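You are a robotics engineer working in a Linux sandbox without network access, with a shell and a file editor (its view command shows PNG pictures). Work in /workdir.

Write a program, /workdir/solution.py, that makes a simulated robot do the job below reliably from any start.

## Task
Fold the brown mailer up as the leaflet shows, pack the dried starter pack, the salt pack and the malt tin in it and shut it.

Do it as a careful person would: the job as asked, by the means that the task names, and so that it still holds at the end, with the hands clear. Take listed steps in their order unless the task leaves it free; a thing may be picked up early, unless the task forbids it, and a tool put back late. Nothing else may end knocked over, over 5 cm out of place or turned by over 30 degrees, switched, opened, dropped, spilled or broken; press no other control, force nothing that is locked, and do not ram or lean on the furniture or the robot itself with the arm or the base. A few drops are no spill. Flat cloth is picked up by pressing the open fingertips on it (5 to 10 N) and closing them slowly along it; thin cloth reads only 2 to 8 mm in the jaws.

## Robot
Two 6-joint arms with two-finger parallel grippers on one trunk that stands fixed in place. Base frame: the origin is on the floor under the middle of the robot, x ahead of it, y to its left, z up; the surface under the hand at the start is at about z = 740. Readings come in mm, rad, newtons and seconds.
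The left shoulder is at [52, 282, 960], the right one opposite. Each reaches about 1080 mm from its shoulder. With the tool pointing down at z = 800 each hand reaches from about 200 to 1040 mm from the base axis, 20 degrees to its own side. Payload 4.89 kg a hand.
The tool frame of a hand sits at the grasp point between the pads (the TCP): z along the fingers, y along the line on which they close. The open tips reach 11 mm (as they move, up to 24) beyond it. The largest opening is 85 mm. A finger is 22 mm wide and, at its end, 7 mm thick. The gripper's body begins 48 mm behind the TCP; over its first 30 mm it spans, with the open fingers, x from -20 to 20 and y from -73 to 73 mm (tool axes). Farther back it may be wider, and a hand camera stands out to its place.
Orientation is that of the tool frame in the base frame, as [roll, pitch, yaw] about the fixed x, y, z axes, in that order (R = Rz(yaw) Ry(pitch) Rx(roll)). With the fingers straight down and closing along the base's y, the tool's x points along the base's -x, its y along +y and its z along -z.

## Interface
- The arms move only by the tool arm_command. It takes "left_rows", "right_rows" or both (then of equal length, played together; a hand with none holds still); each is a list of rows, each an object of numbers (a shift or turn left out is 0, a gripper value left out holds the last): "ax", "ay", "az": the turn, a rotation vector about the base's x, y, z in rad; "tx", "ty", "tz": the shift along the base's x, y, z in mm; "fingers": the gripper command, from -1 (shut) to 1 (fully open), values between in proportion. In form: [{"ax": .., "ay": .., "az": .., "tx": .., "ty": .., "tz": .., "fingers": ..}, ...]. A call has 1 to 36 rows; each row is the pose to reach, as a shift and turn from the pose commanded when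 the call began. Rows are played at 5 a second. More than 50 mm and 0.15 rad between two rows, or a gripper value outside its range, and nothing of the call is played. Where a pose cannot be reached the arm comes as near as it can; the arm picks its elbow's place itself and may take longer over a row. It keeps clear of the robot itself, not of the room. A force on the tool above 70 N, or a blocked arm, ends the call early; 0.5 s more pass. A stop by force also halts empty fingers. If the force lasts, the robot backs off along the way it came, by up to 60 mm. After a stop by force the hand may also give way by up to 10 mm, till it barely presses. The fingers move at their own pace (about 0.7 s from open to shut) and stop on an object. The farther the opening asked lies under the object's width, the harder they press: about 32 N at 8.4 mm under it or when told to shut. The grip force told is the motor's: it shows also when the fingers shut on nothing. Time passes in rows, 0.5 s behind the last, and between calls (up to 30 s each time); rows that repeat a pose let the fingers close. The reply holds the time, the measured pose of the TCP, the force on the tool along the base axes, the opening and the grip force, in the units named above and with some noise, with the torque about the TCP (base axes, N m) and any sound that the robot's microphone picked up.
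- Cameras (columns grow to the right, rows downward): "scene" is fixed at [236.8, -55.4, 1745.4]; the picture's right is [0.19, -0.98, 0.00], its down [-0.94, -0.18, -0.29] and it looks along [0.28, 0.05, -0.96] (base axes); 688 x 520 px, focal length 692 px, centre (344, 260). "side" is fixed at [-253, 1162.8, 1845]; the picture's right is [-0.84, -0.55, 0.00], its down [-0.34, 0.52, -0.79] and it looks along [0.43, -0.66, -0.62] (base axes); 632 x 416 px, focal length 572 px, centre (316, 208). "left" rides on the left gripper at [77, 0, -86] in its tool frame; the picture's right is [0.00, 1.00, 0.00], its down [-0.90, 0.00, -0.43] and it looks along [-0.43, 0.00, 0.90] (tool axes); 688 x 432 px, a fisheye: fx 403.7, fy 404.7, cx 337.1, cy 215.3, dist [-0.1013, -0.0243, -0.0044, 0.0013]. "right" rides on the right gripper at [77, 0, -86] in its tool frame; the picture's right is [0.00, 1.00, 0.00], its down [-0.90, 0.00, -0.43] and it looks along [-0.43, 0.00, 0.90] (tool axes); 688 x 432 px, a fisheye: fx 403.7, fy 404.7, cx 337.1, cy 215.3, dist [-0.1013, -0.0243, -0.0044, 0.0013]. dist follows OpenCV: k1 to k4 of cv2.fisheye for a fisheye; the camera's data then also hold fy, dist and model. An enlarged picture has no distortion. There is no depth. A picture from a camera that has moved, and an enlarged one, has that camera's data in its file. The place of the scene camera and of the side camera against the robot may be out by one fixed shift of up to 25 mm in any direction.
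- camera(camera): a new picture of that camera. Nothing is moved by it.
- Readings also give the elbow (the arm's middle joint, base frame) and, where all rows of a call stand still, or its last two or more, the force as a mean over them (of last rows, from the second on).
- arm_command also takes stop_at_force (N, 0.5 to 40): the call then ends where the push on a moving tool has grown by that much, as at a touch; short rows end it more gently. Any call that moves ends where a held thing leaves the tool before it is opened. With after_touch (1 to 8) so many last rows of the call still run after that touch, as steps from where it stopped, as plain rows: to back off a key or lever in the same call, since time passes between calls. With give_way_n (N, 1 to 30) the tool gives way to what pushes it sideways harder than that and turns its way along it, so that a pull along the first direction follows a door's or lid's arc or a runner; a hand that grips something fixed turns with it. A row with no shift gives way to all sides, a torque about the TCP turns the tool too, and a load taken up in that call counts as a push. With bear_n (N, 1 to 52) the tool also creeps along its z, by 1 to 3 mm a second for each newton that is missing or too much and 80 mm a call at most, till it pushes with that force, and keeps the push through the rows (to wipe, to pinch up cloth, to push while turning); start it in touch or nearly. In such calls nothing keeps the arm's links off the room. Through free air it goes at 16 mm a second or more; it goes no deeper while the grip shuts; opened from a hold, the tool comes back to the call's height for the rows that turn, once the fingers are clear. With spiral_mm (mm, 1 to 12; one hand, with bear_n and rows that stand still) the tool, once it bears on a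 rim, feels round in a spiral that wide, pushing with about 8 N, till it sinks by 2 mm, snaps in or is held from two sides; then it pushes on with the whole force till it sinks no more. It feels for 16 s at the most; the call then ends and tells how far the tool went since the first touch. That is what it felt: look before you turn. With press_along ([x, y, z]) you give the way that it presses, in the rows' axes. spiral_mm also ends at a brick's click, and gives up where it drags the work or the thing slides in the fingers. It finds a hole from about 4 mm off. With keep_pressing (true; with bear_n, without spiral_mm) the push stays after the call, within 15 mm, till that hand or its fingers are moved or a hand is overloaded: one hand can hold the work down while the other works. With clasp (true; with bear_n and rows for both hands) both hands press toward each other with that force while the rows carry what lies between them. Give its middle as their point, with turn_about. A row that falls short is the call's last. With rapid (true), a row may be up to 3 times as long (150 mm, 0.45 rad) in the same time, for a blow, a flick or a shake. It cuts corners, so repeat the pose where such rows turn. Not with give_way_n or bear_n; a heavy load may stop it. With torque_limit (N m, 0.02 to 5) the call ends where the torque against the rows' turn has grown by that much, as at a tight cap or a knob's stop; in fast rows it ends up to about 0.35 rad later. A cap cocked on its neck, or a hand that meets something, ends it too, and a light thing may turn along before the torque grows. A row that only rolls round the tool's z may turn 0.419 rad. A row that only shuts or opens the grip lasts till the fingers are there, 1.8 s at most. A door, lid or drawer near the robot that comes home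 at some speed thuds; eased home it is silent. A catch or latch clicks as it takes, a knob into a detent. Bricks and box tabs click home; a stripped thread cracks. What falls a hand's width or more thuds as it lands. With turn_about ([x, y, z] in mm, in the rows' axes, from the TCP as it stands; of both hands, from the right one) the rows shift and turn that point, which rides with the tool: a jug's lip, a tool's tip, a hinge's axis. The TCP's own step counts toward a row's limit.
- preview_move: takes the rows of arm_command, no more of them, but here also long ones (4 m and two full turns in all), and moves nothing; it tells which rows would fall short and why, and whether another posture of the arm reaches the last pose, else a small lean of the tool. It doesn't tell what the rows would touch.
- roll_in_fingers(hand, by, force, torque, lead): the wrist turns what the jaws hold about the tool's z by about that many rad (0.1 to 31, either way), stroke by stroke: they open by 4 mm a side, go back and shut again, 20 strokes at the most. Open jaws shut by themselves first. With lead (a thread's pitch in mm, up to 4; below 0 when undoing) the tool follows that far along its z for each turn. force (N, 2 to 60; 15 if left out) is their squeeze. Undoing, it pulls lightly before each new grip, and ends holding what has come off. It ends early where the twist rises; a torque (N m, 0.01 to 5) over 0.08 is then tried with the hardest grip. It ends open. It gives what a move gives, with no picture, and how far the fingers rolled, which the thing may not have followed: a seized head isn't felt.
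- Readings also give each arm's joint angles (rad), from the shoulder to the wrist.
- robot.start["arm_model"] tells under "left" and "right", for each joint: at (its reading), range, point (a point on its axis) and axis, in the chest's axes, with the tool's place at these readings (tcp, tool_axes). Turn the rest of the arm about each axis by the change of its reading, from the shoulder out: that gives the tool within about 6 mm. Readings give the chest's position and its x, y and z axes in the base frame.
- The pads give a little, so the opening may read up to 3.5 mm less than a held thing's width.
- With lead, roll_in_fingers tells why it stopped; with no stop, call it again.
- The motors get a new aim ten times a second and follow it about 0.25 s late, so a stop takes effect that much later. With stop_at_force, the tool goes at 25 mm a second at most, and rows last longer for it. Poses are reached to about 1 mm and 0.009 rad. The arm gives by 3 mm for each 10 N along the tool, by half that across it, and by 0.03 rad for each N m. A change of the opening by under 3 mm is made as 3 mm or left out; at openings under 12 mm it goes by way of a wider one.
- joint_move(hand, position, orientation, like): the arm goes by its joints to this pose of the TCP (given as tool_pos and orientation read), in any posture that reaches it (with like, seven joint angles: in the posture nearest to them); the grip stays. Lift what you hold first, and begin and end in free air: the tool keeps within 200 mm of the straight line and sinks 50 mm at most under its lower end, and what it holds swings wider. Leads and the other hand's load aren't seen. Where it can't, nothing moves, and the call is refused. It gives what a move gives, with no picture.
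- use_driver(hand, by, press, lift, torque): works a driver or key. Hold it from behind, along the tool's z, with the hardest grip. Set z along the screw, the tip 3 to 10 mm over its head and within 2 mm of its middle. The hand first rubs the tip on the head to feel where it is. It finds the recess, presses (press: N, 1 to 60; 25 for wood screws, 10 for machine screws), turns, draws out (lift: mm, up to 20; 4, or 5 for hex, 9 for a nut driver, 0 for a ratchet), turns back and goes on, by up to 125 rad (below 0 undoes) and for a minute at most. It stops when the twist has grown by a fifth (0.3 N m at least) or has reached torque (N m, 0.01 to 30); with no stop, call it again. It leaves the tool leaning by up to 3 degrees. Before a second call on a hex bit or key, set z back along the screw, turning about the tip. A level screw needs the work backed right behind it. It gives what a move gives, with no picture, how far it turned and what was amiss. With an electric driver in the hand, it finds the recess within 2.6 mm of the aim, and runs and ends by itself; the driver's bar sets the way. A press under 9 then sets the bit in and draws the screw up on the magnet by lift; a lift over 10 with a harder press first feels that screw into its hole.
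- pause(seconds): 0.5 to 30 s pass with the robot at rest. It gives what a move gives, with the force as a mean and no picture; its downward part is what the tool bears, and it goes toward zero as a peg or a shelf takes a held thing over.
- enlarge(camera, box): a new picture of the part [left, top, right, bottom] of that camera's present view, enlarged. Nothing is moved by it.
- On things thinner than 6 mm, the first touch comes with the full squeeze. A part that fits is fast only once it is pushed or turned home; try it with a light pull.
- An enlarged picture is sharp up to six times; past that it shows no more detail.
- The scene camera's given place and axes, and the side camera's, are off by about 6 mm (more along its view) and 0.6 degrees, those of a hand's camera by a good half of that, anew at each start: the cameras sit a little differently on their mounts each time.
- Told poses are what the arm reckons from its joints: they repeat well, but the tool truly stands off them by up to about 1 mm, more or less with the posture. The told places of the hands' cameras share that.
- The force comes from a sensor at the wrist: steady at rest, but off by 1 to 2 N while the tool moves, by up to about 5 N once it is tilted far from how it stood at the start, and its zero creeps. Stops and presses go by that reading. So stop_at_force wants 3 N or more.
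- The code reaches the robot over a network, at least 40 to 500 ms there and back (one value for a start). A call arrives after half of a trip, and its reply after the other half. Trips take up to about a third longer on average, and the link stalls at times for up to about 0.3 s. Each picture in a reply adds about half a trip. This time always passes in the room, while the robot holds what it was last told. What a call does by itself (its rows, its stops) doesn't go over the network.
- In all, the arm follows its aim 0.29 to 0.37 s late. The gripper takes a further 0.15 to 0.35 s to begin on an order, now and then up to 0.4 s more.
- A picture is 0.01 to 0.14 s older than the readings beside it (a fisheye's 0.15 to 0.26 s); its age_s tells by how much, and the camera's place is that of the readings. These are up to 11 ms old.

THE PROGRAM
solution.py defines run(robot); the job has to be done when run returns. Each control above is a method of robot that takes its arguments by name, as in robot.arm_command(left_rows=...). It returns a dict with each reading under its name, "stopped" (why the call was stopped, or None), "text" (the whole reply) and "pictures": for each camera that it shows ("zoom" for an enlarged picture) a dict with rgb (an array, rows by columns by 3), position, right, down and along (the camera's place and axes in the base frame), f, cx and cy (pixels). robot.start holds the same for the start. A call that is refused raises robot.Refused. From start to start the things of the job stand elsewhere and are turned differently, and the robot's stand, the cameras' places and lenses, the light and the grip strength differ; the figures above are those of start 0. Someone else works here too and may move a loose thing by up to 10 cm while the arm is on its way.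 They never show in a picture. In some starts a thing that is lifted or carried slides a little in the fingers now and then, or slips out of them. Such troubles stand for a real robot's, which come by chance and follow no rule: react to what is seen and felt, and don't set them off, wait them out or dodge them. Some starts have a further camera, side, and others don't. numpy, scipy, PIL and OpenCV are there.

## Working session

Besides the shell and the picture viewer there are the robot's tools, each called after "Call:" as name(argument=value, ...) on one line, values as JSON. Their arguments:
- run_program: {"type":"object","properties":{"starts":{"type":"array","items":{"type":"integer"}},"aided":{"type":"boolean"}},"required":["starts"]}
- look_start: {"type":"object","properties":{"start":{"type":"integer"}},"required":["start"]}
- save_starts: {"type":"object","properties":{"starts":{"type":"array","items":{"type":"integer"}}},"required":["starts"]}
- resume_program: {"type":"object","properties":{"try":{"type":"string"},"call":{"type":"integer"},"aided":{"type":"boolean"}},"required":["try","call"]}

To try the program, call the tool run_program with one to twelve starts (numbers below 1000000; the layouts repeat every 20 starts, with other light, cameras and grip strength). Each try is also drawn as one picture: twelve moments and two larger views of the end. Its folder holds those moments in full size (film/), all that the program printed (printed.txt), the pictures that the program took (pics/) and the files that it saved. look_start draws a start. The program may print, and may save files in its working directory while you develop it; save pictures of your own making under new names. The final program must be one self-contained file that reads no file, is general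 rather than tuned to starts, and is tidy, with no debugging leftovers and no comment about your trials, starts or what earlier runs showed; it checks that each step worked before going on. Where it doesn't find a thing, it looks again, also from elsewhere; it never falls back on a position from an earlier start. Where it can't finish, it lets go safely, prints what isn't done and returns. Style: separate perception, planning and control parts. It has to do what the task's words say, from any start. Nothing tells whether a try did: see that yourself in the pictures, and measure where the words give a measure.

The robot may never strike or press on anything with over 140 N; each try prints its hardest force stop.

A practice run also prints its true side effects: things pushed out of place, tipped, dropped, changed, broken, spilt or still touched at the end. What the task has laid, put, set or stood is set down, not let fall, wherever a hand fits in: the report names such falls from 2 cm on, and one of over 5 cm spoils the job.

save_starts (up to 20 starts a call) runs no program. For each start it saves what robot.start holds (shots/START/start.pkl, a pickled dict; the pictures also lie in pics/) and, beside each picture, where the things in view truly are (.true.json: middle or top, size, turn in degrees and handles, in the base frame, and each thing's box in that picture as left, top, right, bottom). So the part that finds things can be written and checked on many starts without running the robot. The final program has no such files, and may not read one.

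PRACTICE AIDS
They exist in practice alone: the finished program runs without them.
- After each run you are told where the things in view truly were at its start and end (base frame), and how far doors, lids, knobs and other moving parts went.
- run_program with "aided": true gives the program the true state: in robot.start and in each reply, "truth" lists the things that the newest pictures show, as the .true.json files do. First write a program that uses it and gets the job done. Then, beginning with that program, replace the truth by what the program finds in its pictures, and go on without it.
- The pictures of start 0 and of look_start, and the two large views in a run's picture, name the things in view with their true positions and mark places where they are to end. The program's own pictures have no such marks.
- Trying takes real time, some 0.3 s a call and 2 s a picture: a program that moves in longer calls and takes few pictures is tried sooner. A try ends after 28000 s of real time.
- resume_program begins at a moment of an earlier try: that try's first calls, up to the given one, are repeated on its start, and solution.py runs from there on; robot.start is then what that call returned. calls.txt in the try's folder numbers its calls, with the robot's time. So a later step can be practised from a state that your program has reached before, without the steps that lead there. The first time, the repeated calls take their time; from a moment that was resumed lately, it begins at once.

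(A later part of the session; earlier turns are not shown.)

Call:
run_program(starts=[140,142,128,130,131,134,295,139,141,143,144,145])

```text
start 140: the program ran to its end; ended at 770 s after 383 calls; force stops 0; side effects: none; picture: runs/051_start140/film.png
truly, at the start (base frame, mm): brown mailer middle [428.0, 206.0, 741.0], turned -155.0 degrees; dried starter pack middle [306.0, -229.0, 748.0], turned 21.0 degrees; brown mailer inside top [430.0, 202.0, 743.0], turned -155.0 degrees; salt pack middle [437.0, -138.0, 748.0], turned -87.0 degrees; malt tin middle [525.0, -181.0, 748.0], turned 129.0 degrees; leaflet middle [753.0, 144.0, 873.0], turned -88.0 degrees; brown mailer left inner wall middle [602.0, 285.0, 741.0], turned to -0.0 degrees (shut 90.0, open 0.0); leaflet middle [704.0, -440.0, 873.0], turned -90.0 degrees; brown mailer left wall top middle [572.0, 271.0, 741.0], turned to -0.0 degrees (shut 90.0, open 0.0); brown mailer left outer wall middle [541.0, 257.0, 741.0], turned to -0.0 degrees (shut 90.0, open 0.0); brown mailer left back ear middle [564.0, 179.0, 741.0], turned to 0.0 degrees (shut 90.0, open 0.0); lid disc middle [490.0, -310.0, 750.0], turned -90.0 degrees; brown mailer left lid wing middle [591.0, 101.0, 741.0], turned to 0.0 degrees (shut 90.0, open 0.0); brown mailer left front ear middle [497.0, 326.0, 741.0], turned to -0.0 degrees (shut 90.0, open 0.0); raisin jar middle [425.0, -440.0, 799.0], turned -90.0 degrees; brown mailer back wall middle [462.0, 131.0, 741.0], turned to -0.0 degrees (shut 90.0, open 0.0)
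truly, at the end (base frame, mm): brown mailer middle [431.0, 280.0, 741.0], turned -91.0 degrees; dried starter pack middle [429.0, 330.0, 751.0], turned -1.0 degrees; brown mailer inside top [435.0, 280.0, 743.0], turned -91.0 degrees; salt pack middle [428.0, 126.0, 748.0], turned -2.0 degrees; malt tin middle [454.0, 226.0, 751.0], turned 133.0 degrees; airlock block middle [490.0, -570.0, 750.0], turned -90.0 degrees; raisin jar middle [425.0, -440.0, 799.0], turned -90.0 degrees; airlock bell middle [305.0, -490.0, 755.0], turned -90.0 degrees; yellow t-shirt middle [442.0, 739.0, 766.0], its own corners (two of the hem, then the upper outer ends) [[460.0, 731.0, 741.0], [426.0, 790.0, 741.0], [404.0, 826.0, 745.0], [508.0, 666.0, 741.0]], the middle of its top edge [442.0, 854.0, 741.0], 24% lying open; leaflet middle [704.0, -440.0, 873.0], turned -90.0 degrees; bored bung middle [305.0, -395.0, 749.0], turned -90.0 degrees; mill deck middle [440.0, -993.0, 758.0], turned -90.0 degrees; deck rest middle [440.0, -993.0, 746.0], turned -90.0 degrees; notched side panel middle [564.0, -1002.0, 783.0], turned -90.0 degrees
truly, parts that move: brown mailer left inner wall turns from 90 (shut) to 0 (open) degrees: -0 at the start, -0 to 109.6 on the way, 85 at the end; brown mailer left wall top turns from 90 (shut) to 0 (open) degrees: -0 at the start, -0 to 99.5 on the way, 94.3 at the end; brown mailer left outer wall turns from 90 (shut) to 0 (open) degrees: -0 at the start, -0 to 90.4 on the way, 89.6 at the end; brown mailer left back ear turns from 90 (shut) to 0 (open) degrees: 0 at the start, -1.2 to 148.7 on the way, 89.4 at the end; brown mailer left lid wing turns from 90 (shut) to 0 (open) degrees: 0 at the start, 0 to 0.3 on the way, 0.2 at the end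; brown mailer left front ear turns from 90 (shut) to 0 (open) degrees: -0 at the start, -19.3 to 156.7 on the way, 89.4 at the end; brown mailer back wall turns from 90 (shut) to 0 (open) degrees: -0 at the start, -0.1 to 89.3 on the way, 89.3 at the end; brown mailer tuck flap turns from 90 (shut) to 0 (open) degrees: -0 at the start, -0.4 to 1.5 on the way, -0.2 at the end
packing the three things: the thing was not where the fingers closed
packing the three things: the thing slipped out of the fingers
packing the three things: the thing slipped out of the fingers
packing the three things: something was in the fingers' way
Stopped: something was in the fingers' way. Not done: packing the three things; folding the lid's flap and wings; shutting the lid.

start 142: the program ran to its end; ended at 867 s after 453 calls; force stops 0; side effects: none; picture: runs/051_start142/film.png
truly, at the start (base frame, mm): brown mailer middle [294.0, 229.0, 741.0], turned -82.0 degrees; dried starter pack middle [270.0, -150.0, 748.0], turned 84.0 degrees; brown mailer inside top [298.0, 230.0, 743.0], turned -82.0 degrees; salt pack middle [517.0, 30.0, 748.0], turned -13.0 degrees; malt tin middle [402.0, -20.0, 748.0], turned 114.0 degrees; brown mailer left lid wing middle [440.0, 356.0, 741.0], turned to 0.0 degrees (shut 90.0, open 0.0); brown mailer tuck flap middle [531.0, 264.0, 741.0], turned to -0.0 degrees (shut 90.0, open 0.0); brown mailer left back ear middle [358.0, 352.0, 741.0], turned to 0.0 degrees (shut 90.0, open 0.0); brown mailer lid middle [455.0, 253.0, 741.0], turned to -0.0 degrees (shut 90.0, open 0.0); brown mailer back wall middle [376.0, 241.0, 741.0], turned to -0.0 degrees (shut 90.0, open 0.0); brown mailer left outer wall middle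 [276.0, 352.0, 741.0], turned to -0.0 degrees (shut 90.0, open 0.0); brown mailer left wall top middle [271.0, 385.0, 741.0], turned to -0.0 degrees (shut 90.0, open 0.0); brown mailer left inner wall middle [267.0, 418.0, 741.0], turned to -0.0 degrees (shut 90.0, open 0.0); lid disc middle [490.0, -260.0, 750.0], turned -90.0 degrees; brown mailer right lid wing middle [470.0, 150.0, 741.0], turned to 0.0 degrees (shut 90.0, open 0.0); jar seal middle [395.0, -250.0, 745.0], turned -90.0 degrees
truly, at the end (base frame, mm): brown mailer middle [455.0, 220.0, 741.0], turned 1.0 degrees; dried starter pack middle [404.0, 218.0, 751.0], turned 89.0 degrees; brown mailer inside top [455.0, 224.0, 743.0], turned 1.0 degrees; salt pack middle [462.0, 224.0, 751.0], turned 91.0 degrees; malt tin middle [512.0, 245.0, 751.0], turned -152.0 degrees; airlock block middle [490.0, -520.0, 750.0], turned -90.0 degrees; raisin jar middle [425.0, -390.0, 799.0], turned -90.0 degrees; yellow t-shirt middle [442.0, 789.0, 766.0], its own corners (two of the hem, then the upper outer ends) [[460.0, 781.0, 741.0], [426.0, 840.0, 741.0], [404.0, 876.0, 745.0], [508.0, 716.0, 741.0]], the middle of its top edge [442.0, 904.0, 741.0], 24% lying open; airlock bell middle [305.0, -440.0, 755.0], turned -90.0 degrees; mill deck middle [440.0, -943.0, 758.0], turned -90.0 degrees; deck rest middle [440.0, -943.0, 746.0], turned -90.0 degrees; notched side panel middle [564.0, -952.0, 783.0], turned -90.0 degrees; plain back panel middle [600.0, -952.0, 783.0], turned -90.0 degrees; leaflet middle [704.0, -390.0, 873.0], turned -90.0 degrees; notched side panel middle [636.0, -952.0, 783.0], turned -90.0 degrees; bored bung middle [305.0, -345.0, 749.0], turned -90.0 degrees
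truly, parts that move: brown mailer left lid wing turns from 90 (shut) to 0 (open) degrees: 0 at the start, -1.4 to 159.2 on the way, 90.6 at the end; brown mailer tuck flap turns from 90 (shut) to 0 (open) degrees: -0 at the start, -0.8 to 108.6 on the way, 88.1 at the end; brown mailer left back ear turns from 90 (shut) to 0 (open) degrees: 0 at the start, -1.1 to 151.7 on the way, 89.5 at the end; brown mailer lid turns from 90 (shut) to 0 (open) degrees: -0 at the start, -2.8 to 91.5 on the way, 91.5 at the end; brown mailer back wall turns from 90 (shut) to 0 (open) degrees: -0 at the start, -0.2 to 91.3 on the way, 91.1 at the end; brown mailer left outer wall turns from 90 (shut) to 0 (open) degrees: -0 at the start, -0 to 90.4 on the way, 89.6 at the end; brown mailer left wall top turns from 90 (shut) to 0 (open) degrees: -0 at the start, -0 to 99 on the way, 94.3 at the end; brown mailer left inner wall turns from 90 (shut) to 0 (open) degrees: -0 at the start, -0 to 110.1 on the way, 85 at the end
The mailer is folded, packed and shut.

start 128: the program ran to its end; ended at 992 s after 433 calls; force stops 0; side effects: none; picture: runs/051_start128/film.png
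truly, at the start (base frame, mm): brown mailer middle [497.0, 162.0, 741.0], turned 115.0 degrees; dried starter pack middle [432.0, -210.0, 748.0], turned -78.0 degrees; brown mailer inside top [493.0, 161.0, 743.0], turned 115.0 degrees; salt pack middle [678.0, -174.0, 748.0], turned -174.0 degrees; malt tin middle [585.0, -120.0, 748.0], turned 95.0 degrees; lid disc middle [640.0, -310.0, 750.0], turned -90.0 degrees; leaflet middle [854.0, -440.0, 873.0], turned -90.0 degrees; jar seal middle [545.0, -300.0, 745.0], turned -90.0 degrees; raisin jar middle [575.0, -440.0, 799.0], turned -90.0 degrees; brown mailer front wall middle [571.0, 197.0, 741.0], turned to 0.0 degrees (shut 90.0, open 0.0); brown mailer right front ear middle [522.0, 298.0, 741.0], turned to -0.0 degrees (shut 90.0, open 0.0); stoneware weight middle [455.0, -310.0, 752.0], turned -90.0 degrees; brown mailer right outer wall middle [444.0, 274.0, 741.0], turned to -0.0 degrees (shut 90.0, open 0.0); brown mailer left front ear middle [618.0, 95.0, 741.0], turned to -0.0 degrees (shut 90.0, open 0.0); bored bung middle [455.0, -395.0, 749.0], turned -90.0 degrees; brown mailer right wall top middle [429.0, 305.0, 741.0], turned to -0.0 degrees (shut 90.0, open 0.0)
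truly, at the end (base frame, mm): brown mailer middle [457.0, 223.0, 741.0], turned 1.0 degrees; dried starter pack middle [403.0, 221.0, 751.0], turned 90.0 degrees; brown mailer inside top [457.0, 227.0, 743.0], turned 1.0 degrees; salt pack middle [462.0, 227.0, 751.0], turned -90.0 degrees; malt tin middle [512.0, 244.0, 751.0], turned -174.0 degrees; airlock bell middle [455.0, -490.0, 755.0], turned -90.0 degrees; raisin jar middle [575.0, -440.0, 799.0], turned -90.0 degrees; airlock block middle [640.0, -570.0, 750.0], turned -90.0 degrees; bored bung middle [455.0, -395.0, 749.0], turned -90.0 degrees
truly, parts that move: brown mailer front wall turns from 90 (shut) to 0 (open) degrees: 0 at the start, 0 to 144.4 on the way, 89.3 at the end; brown mailer right front ear turns from 90 (shut) to 0 (open) degrees: -0 at the start, -18 to 158.6 on the way, 89.4 at the end; brown mailer right outer wall turns from 90 (shut) to 0 (open) degrees: -0 at the start, -0 to 90.4 on the way, 89.6 at the end; brown mailer left front ear turns from 90 (shut) to 0 (open) degrees: -0 at the start, -18 to 157.2 on the way, 89.4 at the end; brown mailer right wall top turns from 90 (shut) to 0 (open) degrees: -0 at the start, -0.6 to 98.8 on the way, 93.4 at the end; brown mailer left inner wall turns from 90 (shut) to 0 (open) degrees: -0 at the start, -0 to 109.6 on the way, 85 at the end; brown mailer left wall top turns from 90 (shut) to 0 (open) degrees: -0 at the start, -0 to 99.4 on the way, 94.3 at the end; brown mailer right back ear turns from 90 (shut) to 0 (open) degrees: 0 at the start, -3.3 to 148.4 on the way, 89.5 at the end
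The mailer is folded, packed and shut.

start 130: the program ran to its end; ended at 882 s after 448 calls; force stops 0; side effects: none; picture: runs/051_start130/film.png
truly, at the start (base frame, mm): brown mailer middle [363.0, 209.0, 741.0], turned -85.0 degrees; dried starter pack middle [502.0, -206.0, 748.0], turned 98.0 degrees; brown mailer inside top [367.0, 210.0, 743.0], turned -85.0 degrees; salt pack middle [321.0, -210.0, 748.0], turned 114.0 degrees; malt tin middle [298.0, -125.0, 748.0], turned 75.0 degrees; leaflet middle [704.0, -490.0, 873.0], turned -90.0 degrees; brown mailer left lid wing middle [515.0, 328.0, 741.0], turned to 0.0 degrees (shut 90.0, open 0.0); brown mailer tuck flap middle [601.0, 231.0, 741.0], turned to -0.0 degrees (shut 90.0, open 0.0); leaflet middle [724.0, 26.0, 873.0], turned -97.0 degrees; brown mailer lid middle [525.0, 224.0, 741.0], turned to -0.0 degrees (shut 90.0, open 0.0); lid disc middle [490.0, -360.0, 750.0], turned -90.0 degrees; brown mailer left back ear middle [433.0, 329.0, 741.0], turned to 0.0 degrees (shut 90.0, open 0.0); brown mailer back wall middle [445.0, 217.0, 741.0], turned to -0.0 degrees (shut 90.0, open 0.0); brown mailer right lid wing middle [535.0, 120.0, 741.0], turned to 0.0 degrees (shut 90.0, open 0.0); jar seal middle [395.0, -350.0, 745.0], turned -90.0 degrees; brown mailer left outer wall middle [352.0, 333.0, 741.0], turned to -0.0 degrees (shut 90.0, open 0.0)
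truly, at the end (base frame, mm): brown mailer middle [435.0, 219.0, 741.0], turned 0.0 degrees; dried starter pack middle [380.0, 214.0, 751.0], turned -91.0 degrees; brown mailer inside top [435.0, 223.0, 743.0], turned 0.0 degrees; salt pack middle [440.0, 221.0, 751.0], turned -90.0 degrees; malt tin middle [492.0, 244.0, 751.0], turned 172.0 degrees; airlock block middle [490.0, -620.0, 750.0], turned -90.0 degrees; raisin jar middle [425.0, -490.0, 799.0], turned -90.0 degrees; airlock bell middle [305.0, -540.0, 755.0], turned -90.0 degrees; bored bung middle [305.0, -445.0, 749.0], turned -90.0 degrees; leaflet middle [704.0, -490.0, 873.0], turned -90.0 degrees; yellow t-shirt middle [442.0, 688.0, 765.0], its own corners (two of the hem, then the upper outer ends) [[460.0, 681.0, 741.0], [426.0, 740.0, 741.0], [404.0, 775.0, 745.0], [508.0, 616.0, 741.0]], the middle of its top edge [441.0, 806.0, 741.0], 24% lying open; lid disc middle [490.0, -360.0, 750.0], turned -90.0 degrees; jar seal middle [395.0, -350.0, 745.0], turned -90.0 degrees; stoneware weight middle [305.0, -360.0, 752.0], turned -90.0 degrees
truly, parts that move: brown mailer left lid wing turns from 90 (shut) to 0 (open) degrees: 0 at the start, -1.4 to 159.2 on the way, 91.1 at the end; brown mailer tuck flap turns from 90 (shut) to 0 (open) degrees: -0 at the start, -0.6 to 111.4 on the way, 88.1 at the end; brown mailer lid turns from 90 (shut) to 0 (open) degrees: -0 at the start, -3.1 to 91.5 on the way, 91.5 at the end; brown mailer left back ear turns from 90 (shut) to 0 (open) degrees: 0 at the start, -1.2 to 148.4 on the way, 89.5 at the end; brown mailer back wall turns from 90 (shut) to 0 (open) degrees: -0 at the start, -0 to 91.2 on the way, 91 at the end; brown mailer right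 lid wing turns from 90 (shut) to 0 (open) degrees: 0 at the start, 0 to 158.6 on the way, 90.1 at the end; brown mailer left outer wall turns from 90 (shut) to 0 (open) degrees: -0 at the start, -0 to 90.4 on the way, 89.6 at the end; brown mailer left wall top turns from 90 (shut) to 0 (open) degrees: -0 at the start, -0 to 99.6 on the way, 93.3 at the end
packing the three things: the thing slipped out of the fingers
The mailer is folded, packed and shut.

start 131: the program ran to its end; ended at 927 s after 429 calls; force stops 0; side effects: none; picture: runs/051_start131/film.png
truly, at the start (base frame, mm): brown mailer middle [442.0, 252.0, 741.0], turned -27.0 degrees; dried starter pack middle [569.0, -131.0, 748.0], turned -146.0 degrees; brown mailer inside top [444.0, 256.0, 743.0], turned -27.0 degrees; salt pack middle [349.0, -48.0, 748.0], turned -32.0 degrees; malt tin middle [484.0, -43.0, 748.0], turned -100.0 degrees; jar seal middle [495.0, -250.0, 745.0], turned -90.0 degrees; lid disc middle [590.0, -260.0, 750.0], turned -90.0 degrees; brown mailer right lid wing middle [609.0, 350.0, 741.0], turned to 0.0 degrees (shut 90.0, open 0.0); brown mailer right back ear middle [579.0, 273.0, 741.0], turned to 0.0 degrees (shut 90.0, open 0.0); brown mailer back wall middle [479.0, 325.0, 741.0], turned to -0.0 degrees (shut 90.0, open 0.0); brown mailer lid middle [515.0, 397.0, 741.0], turned to -0.0 degrees (shut 90.0, open 0.0); stoneware weight middle [405.0, -260.0, 752.0], turned -90.0 degrees; brown mailer tuck flap middle [550.0, 466.0, 741.0], turned to -0.0 degrees (shut 90.0, open 0.0); brown mailer right outer wall middle [553.0, 196.0, 741.0], turned to -0.0 degrees (shut 90.0, open 0.0); raisin jar middle [525.0, -390.0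, 799.0], turned -90.0 degrees; brown mailer right wall top middle [583.0, 181.0, 741.0], turned to -0.0 degrees (shut 90.0, open 0.0)
truly, at the end (base frame, mm): brown mailer middle [448.0, 219.0, 741.0], turned 0.0 degrees; dried starter pack middle [396.0, 220.0, 751.0], turned -91.0 degrees; brown mailer inside top [448.0, 223.0, 743.0], turned 0.0 degrees; salt pack middle [455.0, 222.0, 751.0], turned 90.0 degrees; malt tin middle [502.0, 243.0, 751.0], turned -7.0 degrees; airlock bell middle [405.0, -440.0, 755.0], turned -90.0 degrees; airlock block middle [590.0, -520.0, 750.0], turned -90.0 degrees; raisin jar middle [525.0, -390.0, 799.0], turned -90.0 degrees; mill deck middle [540.0, -943.0, 758.0], turned -90.0 degrees; deck rest middle [540.0, -943.0, 746.0], turned -90.0 degrees; bored bung middle [405.0, -345.0, 749.0], turned -90.0 degrees; yellow t-shirt middle [542.0, 789.0, 766.0], its own corners (two of the hem, then the upper outer ends) [[560.0, 781.0, 741.0], [526.0, 840.0, 741.0], [504.0, 876.0, 745.0], [608.0, 716.0, 741.0]], the middle of its top edge [542.0, 904.0, 741.0], 24% lying open
truly, parts that move: brown mailer right lid wing turns from 90 (shut) to 0 (open) degrees: 0 at the start, 0 to 158.9 on the way, 91 at the end; brown mailer right back ear turns from 90 (shut) to 0 (open) degrees: 0 at the start, -3.4 to 149.1 on the way, 89.5 at the end; brown mailer back wall turns from 90 (shut) to 0 (open) degrees: -0 at the start, -0 to 91.3 on the way, 91.1 at the end; brown mailer lid turns from 90 (shut) to 0 (open) degrees: -0 at the start, -2.3 to 91.5 on the way, 91.5 at the end; brown mailer tuck flap turns from 90 (shut) to 0 (open) degrees: -0 at the start, -0.5 to 106.9 on the way, 88.1 at the end; brown mailer right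 outer wall turns from 90 (shut) to 0 (open) degrees: -0 at the start, -0 to 90.4 on the way, 89.5 at the end; brown mailer right wall top turns from 90 (shut) to 0 (open) degrees: -0 at the start, -0.6 to 95.9 on the way, 91.2 at the end; brown mailer right front ear turns from 90 (shut) to 0 (open) degrees: -0 at the start, -9.5 to 156.7 on the way, 89.4 at the end
The mailer is folded, packed and shut.

start 134: the program ran to its end; ended at 916 s after 433 calls; force stops 0; side effects: none; picture: runs/051_start134/film.png
truly, at the start (base frame, mm): brown mailer middle [492.0, 61.0, 741.0], turned -103.0 degrees; dried starter pack middle [350.0, -181.0, 748.0], turned -8.0 degrees; brown mailer inside top [496.0, 60.0, 743.0], turned -103.0 degrees; salt pack middle [361.0, -266.0, 748.0], turned 61.0 degrees; malt tin middle [685.0, -149.0, 748.0], turned -5.0 degrees; leaflet middle [804.0, -490.0, 873.0], turned -90.0 degrees; lid disc middle [590.0, -360.0, 750.0], turned -90.0 degrees; brown mailer left back ear middle [595.0, 154.0, 741.0], turned to 0.0 degrees (shut 90.0, open 0.0); brown mailer left inner wall middle [533.0, 248.0, 741.0], turned to -0.0 degrees (shut 90.0, open 0.0); raisin jar middle [525.0, -490.0, 799.0], turned -90.0 degrees; brown mailer left wall top middle [526.0, 215.0, 741.0], turned to -0.0 degrees (shut 90.0, open 0.0); brown mailer left lid wing middle [673.0, 128.0, 741.0], turned to 0.0 degrees (shut 90.0, open 0.0); brown mailer left outer wall middle [519.0, 182.0, 741.0], turned to -0.0 degrees (shut 90.0, open 0.0); leaflet middle [858.0, 91.0, 873.0], turned -90.0 degrees; jar seal middle [495.0, -350.0, 745.0], turned -90.0 degrees; brown mailer back wall middle [572.0, 43.0, 741.0], turned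 to -0.0 degrees (shut 90.0, open 0.0)
truly, at the end (base frame, mm): brown mailer middle [441.0, 179.0, 741.0], turned 0.0 degrees; dried starter pack middle [388.0, 176.0, 751.0], turned 89.0 degrees; salt pack middle [446.0, 182.0, 751.0], turned 91.0 degrees; malt tin middle [496.0, 202.0, 751.0], turned 85.0 degrees; airlock bell middle [405.0, -540.0, 755.0], turned -90.0 degrees; raisin jar middle [525.0, -490.0, 799.0], turned -90.0 degrees; airlock block middle [590.0, -620.0, 750.0], turned -90.0 degrees; bored bung middle [405.0, -445.0, 749.0], turned -90.0 degrees; stoneware weight middle [405.0, -360.0, 752.0], turned -90.0 degrees; jar seal middle [495.0, -350.0, 745.0], turned -90.0 degrees; lid disc middle [590.0, -360.0, 750.0], turned -90.0 degrees
truly, parts that move: brown mailer left back ear turns from 90 (shut) to 0 (open) degrees: 0 at the start, -1.1 to 151.9 on the way, 89.5 at the end; brown mailer left inner wall turns from 90 (shut) to 0 (open) degrees: -0 at the start, -0 to 110.1 on the way, 85 at the end; brown mailer left wall top turns from 90 (shut) to 0 (open) degrees: -0 at the start, -0 to 99.3 on the way, 94.3 at the end; brown mailer left lid wing turns from 90 (shut) to 0 (open) degrees: 0 at the start, -1.3 to 159.8 on the way, 91.3 at the end; brown mailer left outer wall turns from 90 (shut) to 0 (open) degrees: -0 at the start, -0 to 90.4 on the way, 89.6 at the end; brown mailer back wall turns from 90 (shut) to 0 (open) degrees: -0 at the start, -0 to 91.3 on the way, 91.1 at the end; brown mailer right lid wing turns from 90 (shut) to 0 (open) degrees: 0 at the start, 0 to 159.1 on the way, 90.9 at the end; brown mailer right back ear turns from 90 (shut) to 0 (open) degrees: 0 at the start, -3.2 to 148.6 on the way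, 89.5 at the end
The mailer is folded, packed and shut.

start 295: the program ran to its end; ended at 757 s after 354 calls; force stops 1, the hardest at 70 N; side effects: none; picture: runs/051_start295/film.png
truly, at the start (base frame, mm): brown mailer middle [438.0, 126.0, 741.0], turned -105.0 degrees; dried starter pack middle [510.0, -119.0, 748.0], turned 171.0 degrees; brown mailer inside top [442.0, 125.0, 743.0], turned -105.0 degrees; salt pack middle [635.0, -127.0, 748.0], turned 94.0 degrees; malt tin middle [382.0, -257.0, 748.0], turned 127.0 degrees; lid disc middle [590.0, -360.0, 750.0], turned -90.0 degrees; raisin jar middle [525.0, -490.0, 799.0], turned -90.0 degrees; jar seal middle [495.0, -350.0, 745.0], turned -90.0 degrees; brown mailer left back ear middle [546.0, 213.0, 741.0], turned to 0.0 degrees (shut 90.0, open 0.0); brown mailer back wall middle [517.0, 104.0, 741.0], turned to -0.0 degrees (shut 90.0, open 0.0); brown mailer left lid wing middle [622.0, 183.0, 741.0], turned to 0.0 degrees (shut 90.0, open 0.0); brown mailer left outer wall middle [471.0, 245.0, 741.0], turned to -0.0 degrees (shut 90.0, open 0.0); brown mailer lid middle [595.0, 83.0, 741.0], turned to -0.0 degrees (shut 90.0, open 0.0); brown mailer left wall top middle [480.0, 278.0, 741.0], turned to -0.0 degrees (shut 90.0, open 0.0); leaflet middle [804.0, -490.0, 873.0], turned -90.0 degrees; stoneware weight middle [405.0, -360.0, 752.0], turned -90.0 degrees
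truly, at the end (base frame, mm): brown mailer middle [438.0, 291.0, 741.0], turned -91.0 degrees; dried starter pack middle [510.0, -119.0, 748.0], turned 171.0 degrees; brown mailer inside top [442.0, 291.0, 743.0], turned -91.0 degrees; salt pack middle [635.0, -127.0, 748.0], turned 94.0 degrees; malt tin middle [382.0, -257.0, 748.0], turned 127.0 degrees; airlock bell middle [405.0, -540.0, 755.0], turned -90.0 degrees; raisin jar middle [525.0, -490.0, 799.0], turned -90.0 degrees; airlock block middle [590.0, -620.0, 750.0], turned -90.0 degrees; bored bung middle [405.0, -445.0, 749.0], turned -90.0 degrees; stoneware weight middle [405.0, -360.0, 752.0], turned -90.0 degrees; jar seal middle [495.0, -350.0, 745.0], turned -90.0 degrees; lid disc middle [590.0, -360.0, 750.0], turned -90.0 degrees
truly, parts that move: brown mailer left back ear turns from 90 (shut) to 0 (open) degrees: 0 at the start, -1.1 to 150.2 on the way, 89.4 at the end; brown mailer back wall turns from 90 (shut) to 0 (open) degrees: -0 at the start, -0 to 90 on the way, 90 at the end; brown mailer left lid wing turns from 90 (shut) to 0 (open) degrees: 0 at the start, 0 to 0.3 on the way, 0.2 at the end; brown mailer left outer wall turns from 90 (shut) to 0 (open) degrees: -0 at the start, -0 to 90.4 on the way, 89.6 at the end; brown mailer lid turns from 90 (shut) to 0 (open) degrees: -0 at the start, -1.1 to 11.7 on the way, -0.7 at the end; brown mailer left wall top turns from 90 (shut) to 0 (open) degrees: -0 at the start, -0 to 99.5 on the way, 93 at the end; brown mailer right lid wing turns from 90 (shut) to 0 (open) degrees: 0 at the start, 0 to 0.8 on the way, 0.5 at the end; brown mailer right inner wall turns from 90 (shut) to 0 (open) degrees: -0 at the start, -0 to 109.9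 on the way, 92 at the end
locking the side walls: the left hand was stopped: stopped in row 7 (left hand): the force on the tool passed its limit at 70 N (the readings are from after the stop); the commanded pose is now the measured one
locking the side walls: the left tab did not click into its slot
locking the side walls: the left tab did not click into its slot
Stopped: the left tab did not click into its slot. Not done: locking the side walls; packing the three things; folding the lid's flap and wings; shutting the lid.

start 139: the program ran to its end; ended at 940 s after 435 calls; force stops 0; side effects: none; picture: runs/051_start139/film.png
truly, at the start (base frame, mm): brown mailer middle [297.0, 175.0, 741.0], turned -90.0 degrees; dried starter pack middle [323.0, -165.0, 748.0], turned 4.0 degrees; brown mailer inside top [301.0, 175.0, 743.0], turned -90.0 degrees; salt pack middle [487.0, -152.0, 748.0], turned -68.0 degrees; malt tin middle [515.0, -10.0, 748.0], turned 152.0 degrees; lid disc middle [490.0, -260.0, 750.0], turned -90.0 degrees; brown mailer left lid wing middle [459.0, 280.0, 741.0], turned to 0.0 degrees (shut 90.0, open 0.0); brown mailer tuck flap middle [536.0, 176.0, 741.0], turned to -0.0 degrees (shut 90.0, open 0.0); brown mailer lid middle [460.0, 175.0, 741.0], turned to -0.0 degrees (shut 90.0, open 0.0); jar seal middle [395.0, -250.0, 745.0], turned -90.0 degrees; brown mailer left back ear middle [377.0, 288.0, 741.0], turned to 0.0 degrees (shut 90.0, open 0.0); leaflet middle [704.0, -390.0, 873.0], turned -90.0 degrees; brown mailer back wall middle [379.0, 175.0, 741.0], turned to -0.0 degrees (shut 90.0, open 0.0); brown mailer right lid wing middle [460.0, 71.0, 741.0], turned to 0.0 degrees (shut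 90.0, open 0.0); leaflet middle [743.0, 99.0, 873.0], turned -96.0 degrees; raisin jar middle [425.0, -390.0, 799.0], turned -90.0 degrees
truly, at the end (base frame, mm): brown mailer middle [418.0, 219.0, 741.0], turned 0.0 degrees; dried starter pack middle [369.0, 216.0, 751.0], turned 90.0 degrees; brown mailer inside top [418.0, 223.0, 743.0], turned 0.0 degrees; salt pack middle [423.0, 223.0, 751.0], turned 90.0 degrees; malt tin middle [475.0, 243.0, 751.0], turned -116.0 degrees; airlock block middle [490.0, -520.0, 750.0], turned -90.0 degrees; raisin jar middle [425.0, -390.0, 799.0], turned -90.0 degrees; yellow t-shirt middle [442.0, 789.0, 766.0], its own corners (two of the hem, then the upper outer ends) [[460.0, 781.0, 741.0], [426.0, 840.0, 741.0], [404.0, 876.0, 745.0], [508.0, 716.0, 741.0]], the middle of its top edge [442.0, 904.0, 741.0], 24% lying open; airlock bell middle [305.0, -440.0, 755.0], turned -90.0 degrees; mill deck middle [440.0, -943.0, 758.0], turned -90.0 degrees; deck rest middle [440.0, -943.0, 746.0], turned -90.0 degrees; notched side panel middle [564.0, -952.0, 783.0], turned -90.0 degrees; plain back panel middle [600.0, -952.0, 783.0], turned -90.0 degrees; leaflet middle [704.0, -390.0, 873.0], turned -90.0 degrees; notched side panel middle [636.0, -952.0, 783.0], turned -90.0 degrees; bored bung middle [305.0, -345.0, 749.0], turned -90.0 degrees
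truly, parts that move: brown mailer left lid wing turns from 90 (shut) to 0 (open) degrees: 0 at the start, -1.3 to 158.4 on the way, 90.8 at the end; brown mailer tuck flap turns from 90 (shut) to 0 (open) degrees: -0 at the start, -0.3 to 107.5 on the way, 88.1 at the end; brown mailer lid turns from 90 (shut) to 0 (open) degrees: -0 at the start, -2.2 to 91.5 on the way, 91.5 at the end; brown mailer left back ear turns from 90 (shut) to 0 (open) degrees: 0 at the start, -1.1 to 148.6 on the way, 89.5 at the end; brown mailer back wall turns from 90 (shut) to 0 (open) degrees: -0 at the start, -0.2 to 91.3 on the way, 91.1 at the end; brown mailer right lid wing turns from 90 (shut) to 0 (open) degrees: 0 at the start, 0 to 158.3 on the way, 90.8 at the end; brown mailer right back ear turns from 90 (shut) to 0 (open) degrees: 0 at the start, -3.3 to 148.5 on the way, 89.5 at the end; brown mailer right inner wall turns from 90 (shut) to 0 (open) degrees: -0 at the start, -0 to 109.3 on the way, 85.4 at the end
The mailer is folded, packed and shut.

start 141: the program ran to its end; ended at 948 s after 425 calls; force stops 0; side effects: none; picture: runs/051_start141/film.png
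truly, at the start (base frame, mm): brown mailer middle [558.0, 76.0, 741.0], turned 34.0 degrees; dried starter pack middle [604.0, -110.0, 748.0], turned 169.0 degrees; brown mailer inside top [556.0, 80.0, 743.0], turned 34.0 degrees; salt pack middle [504.0, -219.0, 748.0], turned -39.0 degrees; malt tin middle [591.0, -244.0, 748.0], turned 177.0 degrees; leaflet middle [804.0, -540.0, 873.0], turned -90.0 degrees; lid disc middle [590.0, -410.0, 750.0], turned -90.0 degrees; raisin jar middle [525.0, -540.0, 799.0], turned -90.0 degrees; brown mailer back wall middle [512.0, 144.0, 741.0], turned to -0.0 degrees (shut 90.0, open 0.0); jar seal middle [495.0, -400.0, 745.0], turned -90.0 degrees; brown mailer right back ear middle [606.0, 206.0, 741.0], turned to 0.0 degrees (shut 90.0, open 0.0); brown mailer lid middle [466.0, 211.0, 741.0], turned to -0.0 degrees (shut 90.0, open 0.0); brown mailer right outer wall middle [660.0, 146.0, 741.0], turned to -0.0 degrees (shut 90.0, open 0.0); brown mailer right lid wing middle [553.0, 269.0, 741.0], turned to 0.0 degrees (shut 90.0, open 0.0); brown mailer left back ear middle [420.0, 80.0, 741.0], turned to 0.0 degrees (shut 90.0, open 0.0); brown mailer right wall top middle [688.0, 165.0, 741.0], turned to -0.0 degrees (shut 90.0, open 0.0)
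truly, at the end (base frame, mm): brown mailer middle [432.0, 218.0, 741.0], turned 0.0 degrees; dried starter pack middle [377.0, 214.0, 751.0], turned -91.0 degrees; brown mailer inside top [432.0, 222.0, 743.0], turned 0.0 degrees; salt pack middle [437.0, 221.0, 751.0], turned 91.0 degrees; malt tin middle [488.0, 242.0, 751.0], turned -91.0 degrees; airlock bell middle [405.0, -590.0, 755.0], turned -90.0 degrees; raisin jar middle [525.0, -540.0, 799.0], turned -90.0 degrees; airlock block middle [590.0, -670.0, 750.0], turned -90.0 degrees; bored bung middle [405.0, -495.0, 749.0], turned -90.0 degrees; stoneware weight middle [405.0, -410.0, 752.0], turned -90.0 degrees; jar seal middle [495.0, -400.0, 745.0], turned -90.0 degrees; lid disc middle [590.0, -410.0, 750.0], turned -90.0 degrees; leaflet middle [804.0, -540.0, 873.0], turned -90.0 degrees
truly, parts that move: brown mailer back wall turns from 90 (shut) to 0 (open) degrees: -0 at the start, -0 to 91.3 on the way, 91 at the end; brown mailer right back ear turns from 90 (shut) to 0 (open) degrees: 0 at the start, -3.2 to 148.9 on the way, 89.5 at the end; brown mailer lid turns from 90 (shut) to 0 (open) degrees: -0 at the start, -2.4 to 91.5 on the way, 91.5 at the end; brown mailer right outer wall turns from 90 (shut) to 0 (open) degrees: -0 at the start, -0.1 to 90.4 on the way, 89.6 at the end; brown mailer right lid wing turns from 90 (shut) to 0 (open) degrees: 0 at the start, 0 to 158.7 on the way, 90.9 at the end; brown mailer left back ear turns from 90 (shut) to 0 (open) degrees: 0 at the start, -1.1 to 150.5 on the way, 89.5 at the end; brown mailer right wall top turns from 90 (shut) to 0 (open) degrees: -0 at the start, -0.6 to 99.1 on the way, 93.6 at the end; brown mailer tuck flap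 turns from 90 (shut) to 0 (open) degrees: -0 at the start, -0.9 to 111.2 on the way, 88.1 at the end
The mailer is folded, packed and shut.

start 143: the program ran to its end; ended at 957 s after 437 calls; force stops 0; side effects: none; picture: runs/051_start143/film.png
truly, at the start (base frame, mm): brown mailer middle [460.0, 281.0, 741.0], turned 1.0 degrees; dried starter pack middle [476.0, -79.0, 748.0], turned 37.0 degrees; brown mailer inside top [460.0, 285.0, 743.0], turned 1.0 degrees; salt pack middle [432.0, 39.0, 748.0], turned -177.0 degrees; malt tin middle [509.0, -169.0, 748.0], turned 22.0 degrees; brown mailer right back ear middle [572.0, 362.0, 741.0], turned to 0.0 degrees (shut 90.0, open 0.0); brown mailer right lid wing middle [563.0, 444.0, 741.0], turned to 0.0 degrees (shut 90.0, open 0.0); brown mailer right outer wall middle [584.0, 282.0, 741.0], turned to -0.0 degrees (shut 90.0, open 0.0); brown mailer right wall top middle [618.0, 282.0, 741.0], turned to -0.0 degrees (shut 90.0, open 0.0); brown mailer right inner wall middle [651.0, 283.0, 741.0], turned to -0.0 degrees (shut 90.0, open 0.0); brown mailer back wall middle [459.0, 363.0, 741.0], turned to -0.0 degrees (shut 90.0, open 0.0); brown mailer lid middle [458.0, 443.0, 741.0], turned to -0.0 degrees (shut 90.0, open 0.0); brown mailer right front ear middle [573.0, 201.0, 741.0], turned to -0.0 degrees (shut 90.0, open 0.0); brown mailer tuck flap middle [458.0, 520.0, 741.0], turned to -0.0 degrees (shut 90.0, open 0.0); brown mailer front wall middle [461.0, 199.0, 741.0], turned to 0.0 degrees (shut 90.0, open 0.0); jar seal middle [495.0, -250.0, 745.0], turned -90.0 degrees
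truly, at the end (base frame, mm): brown mailer middle [417.0, 221.0, 741.0], turned 0.0 degrees; dried starter pack middle [364.0, 219.0, 751.0], turned 88.0 degrees; brown mailer inside top [417.0, 225.0, 743.0], turned 0.0 degrees; salt pack middle [422.0, 224.0, 751.0], turned -89.0 degrees; malt tin middle [471.0, 245.0, 751.0], turned 115.0 degrees; airlock bell middle [405.0, -440.0, 755.0], turned -90.0 degrees; airlock block middle [590.0, -520.0, 750.0], turned -90.0 degrees; raisin jar middle [525.0, -390.0, 799.0], turned -90.0 degrees; mill deck middle [540.0, -943.0, 758.0], turned -90.0 degrees; deck rest middle [540.0, -943.0, 746.0], turned -90.0 degrees; bored bung middle [405.0, -345.0, 749.0], turned -90.0 degrees; yellow t-shirt middle [542.0, 789.0, 766.0], its own corners (two of the hem, then the upper outer ends) [[560.0, 781.0, 741.0], [526.0, 840.0, 741.0], [504.0, 876.0, 745.0], [608.0, 716.0, 741.0]], the middle of its top edge [542.0, 904.0, 741.0], 24% lying open
truly, parts that move: brown mailer right back ear turns from 90 (shut) to 0 (open) degrees: 0 at the start, -3.4 to 148.5 on the way, 89.5 at the end; brown mailer right lid wing turns from 90 (shut) to 0 (open) degrees: 0 at the start, 0 to 158.2 on the way, 91 at the end; brown mailer right outer wall turns from 90 (shut) to 0 (open) degrees: -0 at the start, -0 to 90.4 on the way, 89.6 at the end; brown mailer right wall top turns from 90 (shut) to 0 (open) degrees: -0 at the start, -0.6 to 99.1 on the way, 93.4 at the end; brown mailer right inner wall turns from 90 (shut) to 0 (open) degrees: -0 at the start, -0 to 109.2 on the way, 85.9 at the end; brown mailer back wall turns from 90 (shut) to 0 (open) degrees: -0 at the start, -0 to 91.3 on the way, 91.1 at the end; brown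 mailer lid turns from 90 (shut) to 0 (open) degrees: -0 at the start, -2.5 to 91.5 on the way, 91.5 at the end; brown mailer right front ear turns from 90 (shut) to 0 (open) degrees: -0 at the start, -18.3 to 156.6 on the way, 89.4 at the end
The mailer is folded, packed and shut.

start 144: the program ran to its end; ended at 809 s after 421 calls; force stops 0; side effects: none; picture: runs/051_start144/film.png
truly, at the start (base frame, mm): brown mailer middle [382.0, 115.0, 741.0], turned -25.0 degrees; dried starter pack middle [330.0, -101.0, 748.0], turned 0.0 degrees; brown mailer inside top [384.0, 119.0, 743.0], turned -25.0 degrees; salt pack middle [487.0, -98.0, 748.0], turned 31.0 degrees; malt tin middle [594.0, -118.0, 748.0], turned -118.0 degrees; leaflet middle [797.0, 129.0, 873.0], turned -93.0 degrees; leaflet middle [754.0, -440.0, 873.0], turned -90.0 degrees; lid disc middle [540.0, -310.0, 750.0], turned -90.0 degrees; brown mailer right lid wing middle [546.0, 218.0, 741.0], turned to 0.0 degrees (shut 90.0, open 0.0); raisin jar middle [475.0, -440.0, 799.0], turned -90.0 degrees; jar seal middle [445.0, -300.0, 745.0], turned -90.0 degrees; brown mailer right back ear middle [518.0, 140.0, 741.0], turned to 0.0 degrees (shut 90.0, open 0.0); brown mailer tuck flap middle [484.0, 332.0, 741.0], turned to -0.0 degrees (shut 90.0, open 0.0); brown mailer lid middle [451.0, 262.0, 741.0], turned to -0.0 degrees (shut 90.0, open 0.0); brown mailer right inner wall middle [555.0, 34.0, 741.0], turned to -0.0 degrees (shut 90.0, open 0.0); brown mailer right wall top middle [525.0, 48.0, 741.0], turned to -0.0 degrees (shut 90.0, open 0.0)
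truly, at the end (base frame, mm): brown mailer middle [440.0, 219.0, 741.0], turned 0.0 degrees; dried starter pack middle [391.0, 218.0, 751.0], turned 90.0 degrees; brown mailer inside top [440.0, 223.0, 743.0], turned 0.0 degrees; salt pack middle [446.0, 223.0, 751.0], turned 91.0 degrees; malt tin middle [495.0, 244.0, 751.0], turned -24.0 degrees; airlock block middle [540.0, -570.0, 750.0], turned -90.0 degrees; raisin jar middle [475.0, -440.0, 799.0], turned -90.0 degrees; airlock bell middle [355.0, -490.0, 755.0], turned -90.0 degrees; bored bung middle [355.0, -395.0, 749.0], turned -90.0 degrees; yellow t-shirt middle [492.0, 739.0, 766.0], its own corners (two of the hem, then the upper outer ends) [[510.0, 731.0, 741.0], [476.0, 790.0, 741.0], [454.0, 826.0, 745.0], [558.0, 666.0, 741.0]], the middle of its top edge [492.0, 854.0, 741.0], 24% lying open; mill deck middle [490.0, -993.0, 758.0], turned -90.0 degrees; leaflet middle [754.0, -440.0, 873.0], turned -90.0 degrees; deck rest middle [490.0, -993.0, 746.0], turned -90.0 degrees
truly, parts that move: brown mailer right lid wing turns from 90 (shut) to 0 (open) degrees: 0 at the start, 0 to 158.7 on the way, 90.2 at the end; brown mailer right back ear turns from 90 (shut) to 0 (open) degrees: 0 at the start, -3.2 to 147.4 on the way, 89.5 at the end; brown mailer tuck flap turns from 90 (shut) to 0 (open) degrees: -0 at the start, -0.9 to 108.9 on the way, 88.1 at the end; brown mailer lid turns from 90 (shut) to 0 (open) degrees: -0 at the start, -2.2 to 91.5 on the way, 91.5 at the end; brown mailer right inner wall turns from 90 (shut) to 0 (open) degrees: -0 at the start, -0 to 109.4 on the way, 85.7 at the end; brown mailer right wall top turns from 90 (shut) to 0 (open) degrees: -0 at the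 start, -0.6 to 99.1 on the way, 93.6 at the end; brown mailer right front ear turns from 90 (shut) to 0 (open) degrees: -0 at the start, -19.9 to 157.5 on the way, 89.4 at the end; brown mailer left lid wing turns from 90 (shut) to 0 (open) degrees: 0 at the start, -1.3 to 158.9 on the way, 90.5 at the end
The mailer is folded, packed and shut.

start 145: the program ran to its end; ended at 862 s after 432 calls; force stops 0; side effects: none; picture: runs/051_start145/film.png
truly, at the start (base frame, mm): brown mailer middle [415.0, 243.0, 741.0], turned -15.0 degrees; dried starter pack middle [334.0, -53.0, 748.0], turned 18.0 degrees; brown mailer inside top [416.0, 247.0, 743.0], turned -15.0 degrees; salt pack middle [523.0, -31.0, 748.0], turned 23.0 degrees; malt tin middle [300.0, 48.0, 748.0], turned 123.0 degrees; brown mailer lid middle [456.0, 401.0, 741.0], turned to -0.0 degrees (shut 90.0, open 0.0); brown mailer tuck flap middle [475.0, 475.0, 741.0], turned to -0.0 degrees (shut 90.0, open 0.0); lid disc middle [540.0, -210.0, 750.0], turned -90.0 degrees; brown mailer back wall middle [436.0, 323.0, 741.0], turned to -0.0 degrees (shut 90.0, open 0.0); brown mailer left lid wing middle [355.0, 427.0, 741.0], turned to 0.0 degrees (shut 90.0, open 0.0); brown mailer right lid wing middle [557.0, 374.0, 741.0], turned to 0.0 degrees (shut 90.0, open 0.0); brown mailer left back ear middle [327.0, 350.0, 741.0], turned to 0.0 degrees (shut 90.0, open 0.0); brown mailer right back ear middle [544.0, 293.0, 741.0], turned to 0.0 degrees (shut 90.0, open 0.0); leaflet middle [754.0, -340.0, 873.0], turned -90.0 degrees; jar seal middle [445.0, -200.0, 745.0], turned -90.0 degrees; brown mailer right front ear middle [504.0, 137.0, 741.0], turned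 to -0.0 degrees (shut 90.0, open 0.0)
truly, at the end (base frame, mm): brown mailer middle [418.0, 218.0, 741.0], turned 1.0 degrees; dried starter pack middle [364.0, 216.0, 751.0], turned 89.0 degrees; brown mailer inside top [418.0, 222.0, 743.0], turned 1.0 degrees; salt pack middle [423.0, 221.0, 751.0], turned 91.0 degrees; malt tin middle [470.0, 241.0, 751.0], turned -147.0 degrees; airlock block middle [540.0, -470.0, 750.0], turned -90.0 degrees; mill deck middle [490.0, -893.0, 758.0], turned -90.0 degrees; airlock bell middle [355.0, -390.0, 755.0], turned -90.0 degrees; notched side panel middle [614.0, -902.0, 783.0], turned -90.0 degrees; yellow t-shirt middle [492.0, 839.0, 766.0], its own corners (two of the hem, then the upper outer ends) [[510.0, 831.0, 741.0], [476.0, 890.0, 741.0], [454.0, 926.0, 745.0], [558.0, 766.0, 741.0]], the middle of its top edge [492.0, 954.0, 741.0], 24% lying open; raisin jar middle [475.0, -340.0, 799.0], turned -90.0 degrees; plain back panel middle [650.0, -902.0, 783.0], turned -90.0 degrees; notched side panel middle [686.0, -902.0, 783.0], turned -90.0 degrees; panel rack middle [650.0, -902.0, 750.0], turned -90.0 degrees
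truly, parts that move: brown mailer lid turns from 90 (shut) to 0 (open) degrees: -0 at the start, -2.4 to 91.5 on the way, 91.5 at the end; brown mailer tuck flap turns from 90 (shut) to 0 (open) degrees: -0 at the start, -0.6 to 109.1 on the way, 88.1 at the end; brown mailer back wall turns from 90 (shut) to 0 (open) degrees: -0 at the start, -0 to 91.3 on the way, 91.1 at the end; brown mailer left lid wing turns from 90 (shut) to 0 (open) degrees: 0 at the start, -1.4 to 158.8 on the way, 91 at the end; brown mailer right lid wing turns from 90 (shut) to 0 (open) degrees: 0 at the start, 0 to 158.2 on the way, 90.5 at the end; brown mailer left back ear turns from 90 (shut) to 0 (open) degrees: 0 at the start, -1.1 to 148.6 on the way, 89.5 at the end; brown mailer right back ear turns from 90 (shut) to 0 (open) degrees: 0 at the start, -3.3 to 149.7 on the way, 89.5 at the end; brown mailer right front ear turns from 90 (shut) to 0 (open) degrees: -0 at the start, -18.8 to 157.9 on the way, 89.4 at the end
The mailer is folded, packed and shut.
```

```bash
cd /workdir; head -c 600 runs/051_start295/calls.txt; echo; sed -n '195,262p' runs/051_start295/calls.txt | cut -c1-130; ls runs/051_start295/ runs/051_start295/pics | tr '\n' ' ' | cut -c1-2500
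```

```text
1 5.6 s arm_command
2 8.2 s arm_command
3 8.3 s camera
4 14.3 s arm_command
5 15.4 s pause
6 15.5 s camera
7 20.3 s arm_command
8 21.4 s pause
9 21.5 s camera
10 28.0 s arm_command
11 33.6 s arm_command
12 34.7 s pause
13 34.8 s camera
14 39.7 s arm_command
15 40.8 s pause
16 40.9 s camera
17 46.7 s arm_command
18 46.8 s camera
19 47.4 s camera
20 47.6 s camera
21 47.8 s camera
22 54.2 s arm_command
23 55.6 s arm_command
24 57.0 s arm_command
25 58.0 s arm_command
26 64.5 s arm_command
27 65.6 s pause
28 65.7 s enlarge
29 65.8 s camera
30 67.9 s arm_command
31 69.3 s arm_command
32 70.7 s arm_
195 410.1 s arm_command
196 411.7 s arm_command
197 412.9 s arm_command
198 416.1 s arm_command
199 418.0 s arm_command
200 422.8 s arm_command
201 422.9 s enlarge
202 423.1 s camera
203 425.3 s arm_command
204 426.7 s arm_command
205 428.7 s arm_command
206 428.8 s enlarge
207 428.9 s camera
208 429.1 s camera
209 431.8 s arm_command
210 434.0 s arm_command
211 436.8 s arm_command
212 437.9 s arm_command
213 440.1 s arm_command
214 440.2 s enlarge
215 440.4 s camera
216 443.8 s arm_command
217 451.8 s arm_command
218 453.4 s arm_command
219 455.1 s arm_command
220 458.8 s arm_command
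221 461.0 s arm_command
222 462.9 s arm_command
223 464.5 s arm_command
224 465.9 s arm_command
225 469.1 s arm_command
226 469.2 s enlarge
227 469.4 s camera
228 472.8 s arm_command
229 480.7 s arm_command
230 481.9 s arm_command
231 483.7 s arm_command
232 487.4 s arm_command
233 489.8 s arm_command
234 492.2 s arm_command
235 493.6 s arm_command
236 494.9 s arm_command
237 499.5 s arm_command
238 501.1 s arm_command
239 502.5 s arm_command
240 503.9 s arm_command
241 509.5 s arm_command
242 509.6 s enlarge
243 513.1 s arm_command
244 518.9 s arm_command
245 519.0 s enlarge
246 519.2 s camera
247 519.4 s camera
248 521.7 s arm_command
249 523.9 s arm_command
250 527.1 s arm_command
251 528.3 s arm_command
252 529.2 s arm_command
253 530.2 s arm_command
254 531.4 s arm_command
255 531.5 s enlarge
256 531.7 s camera
257 534.9 s arm_command
258 539.0 s arm_command
259 540.7 s arm_command
260 543.9 s arm_command
261 546.1 s arm_command
262 548.8 s arm_command
runs/051_start295/: calls.txt film film.png pics printed.txt solution.py  runs/051_start295/pics: 000_left.json 000_left.png 000_right.json 000_right.png 000_scene.json 000_scene.png 000_side.json 000_side.png 004_scene.json 004_scene.png 008_left.json 008_left.png 012_left.json 012_left.png 018_right.json 018_right.png 022_right.json 022_right.png 025_scene.json 025_scene.png 026_scene.json 026_scene.png 027_left.json 027_left.png 028_right.json 028_right.png 037_zoom.json 037_zoom.png 038_right.json 038_right.png 064_zoom.json 064_zoom.png 065_scene.json 065_scene.png 066_left.json 066_left.png 067_right.json 067_right.png 081_zoom.json 081_zoom.png 098_zoom.json 098_zoom.png 099_left.json 099_left.png 130_zoom.json 130_zoom.png 131_left.json 131_left.png 132_right.json 132_right.png 133_zoom.json 133_zoom.png 135_left.json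 135_left.png 136_right.json 136_right.png 142_zoom.json 142_zoom.png 143_left.json 143_left.png 148_zoom.json 148_zoom.png 149_left.json 149_left.png 156_zoom.json 156_zoom.png 157_left.json 157_left.png 166_zoom.json 166_zoom.png 167_left.json 167_left.png 172_zoom.json 172_zoom.png 173_left.json 173_left.png 174_right.json 174_right.png 183_zoom.json 183_zoom.png 184_right.json 184_right.png 191_zoom.json 191_zoom.png 192_right.json 192_right.png 201_zoom.json 201_zoom.png 202_right.json 202_right.png 212_zoom.json 212_zoom.png 213_right.json 213_right.png 217_zoom.json 217_zoom.png 218_left.json 218_left.png 219_right.json 219_right.png 227_zoom.json 227_zoom.png 228_left.json 228_left.png 237_zoom.json 237_zoom.png 238_left.json 238_left.png 242_zoom.json 242_zoom.png 243_left.json 243_left.png 244_right.json 244_right.png 250_zoom.json 250_zoom.png 251_right.json 251_right.png 263_zoom.json 263_zoom.png 264_left.json 264_left.png 281_zoom.json 281_zoom.png 284_zoom.json 284_zoom.png 285_left.json 285_left.png 286_right.json 286_right.png 294_zoom.json 294_zoom.png 295_left.json 295_left.png 342_zoom.json 342_zoom.png 345_zoom.json 345_zoom.png 346_left.json 346_left.png 347_right.json 347_right.png 355_zoom.json 355_zoom.png 356_left.json 356_left.png 400_zoom.json 400_zoom.png 
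```

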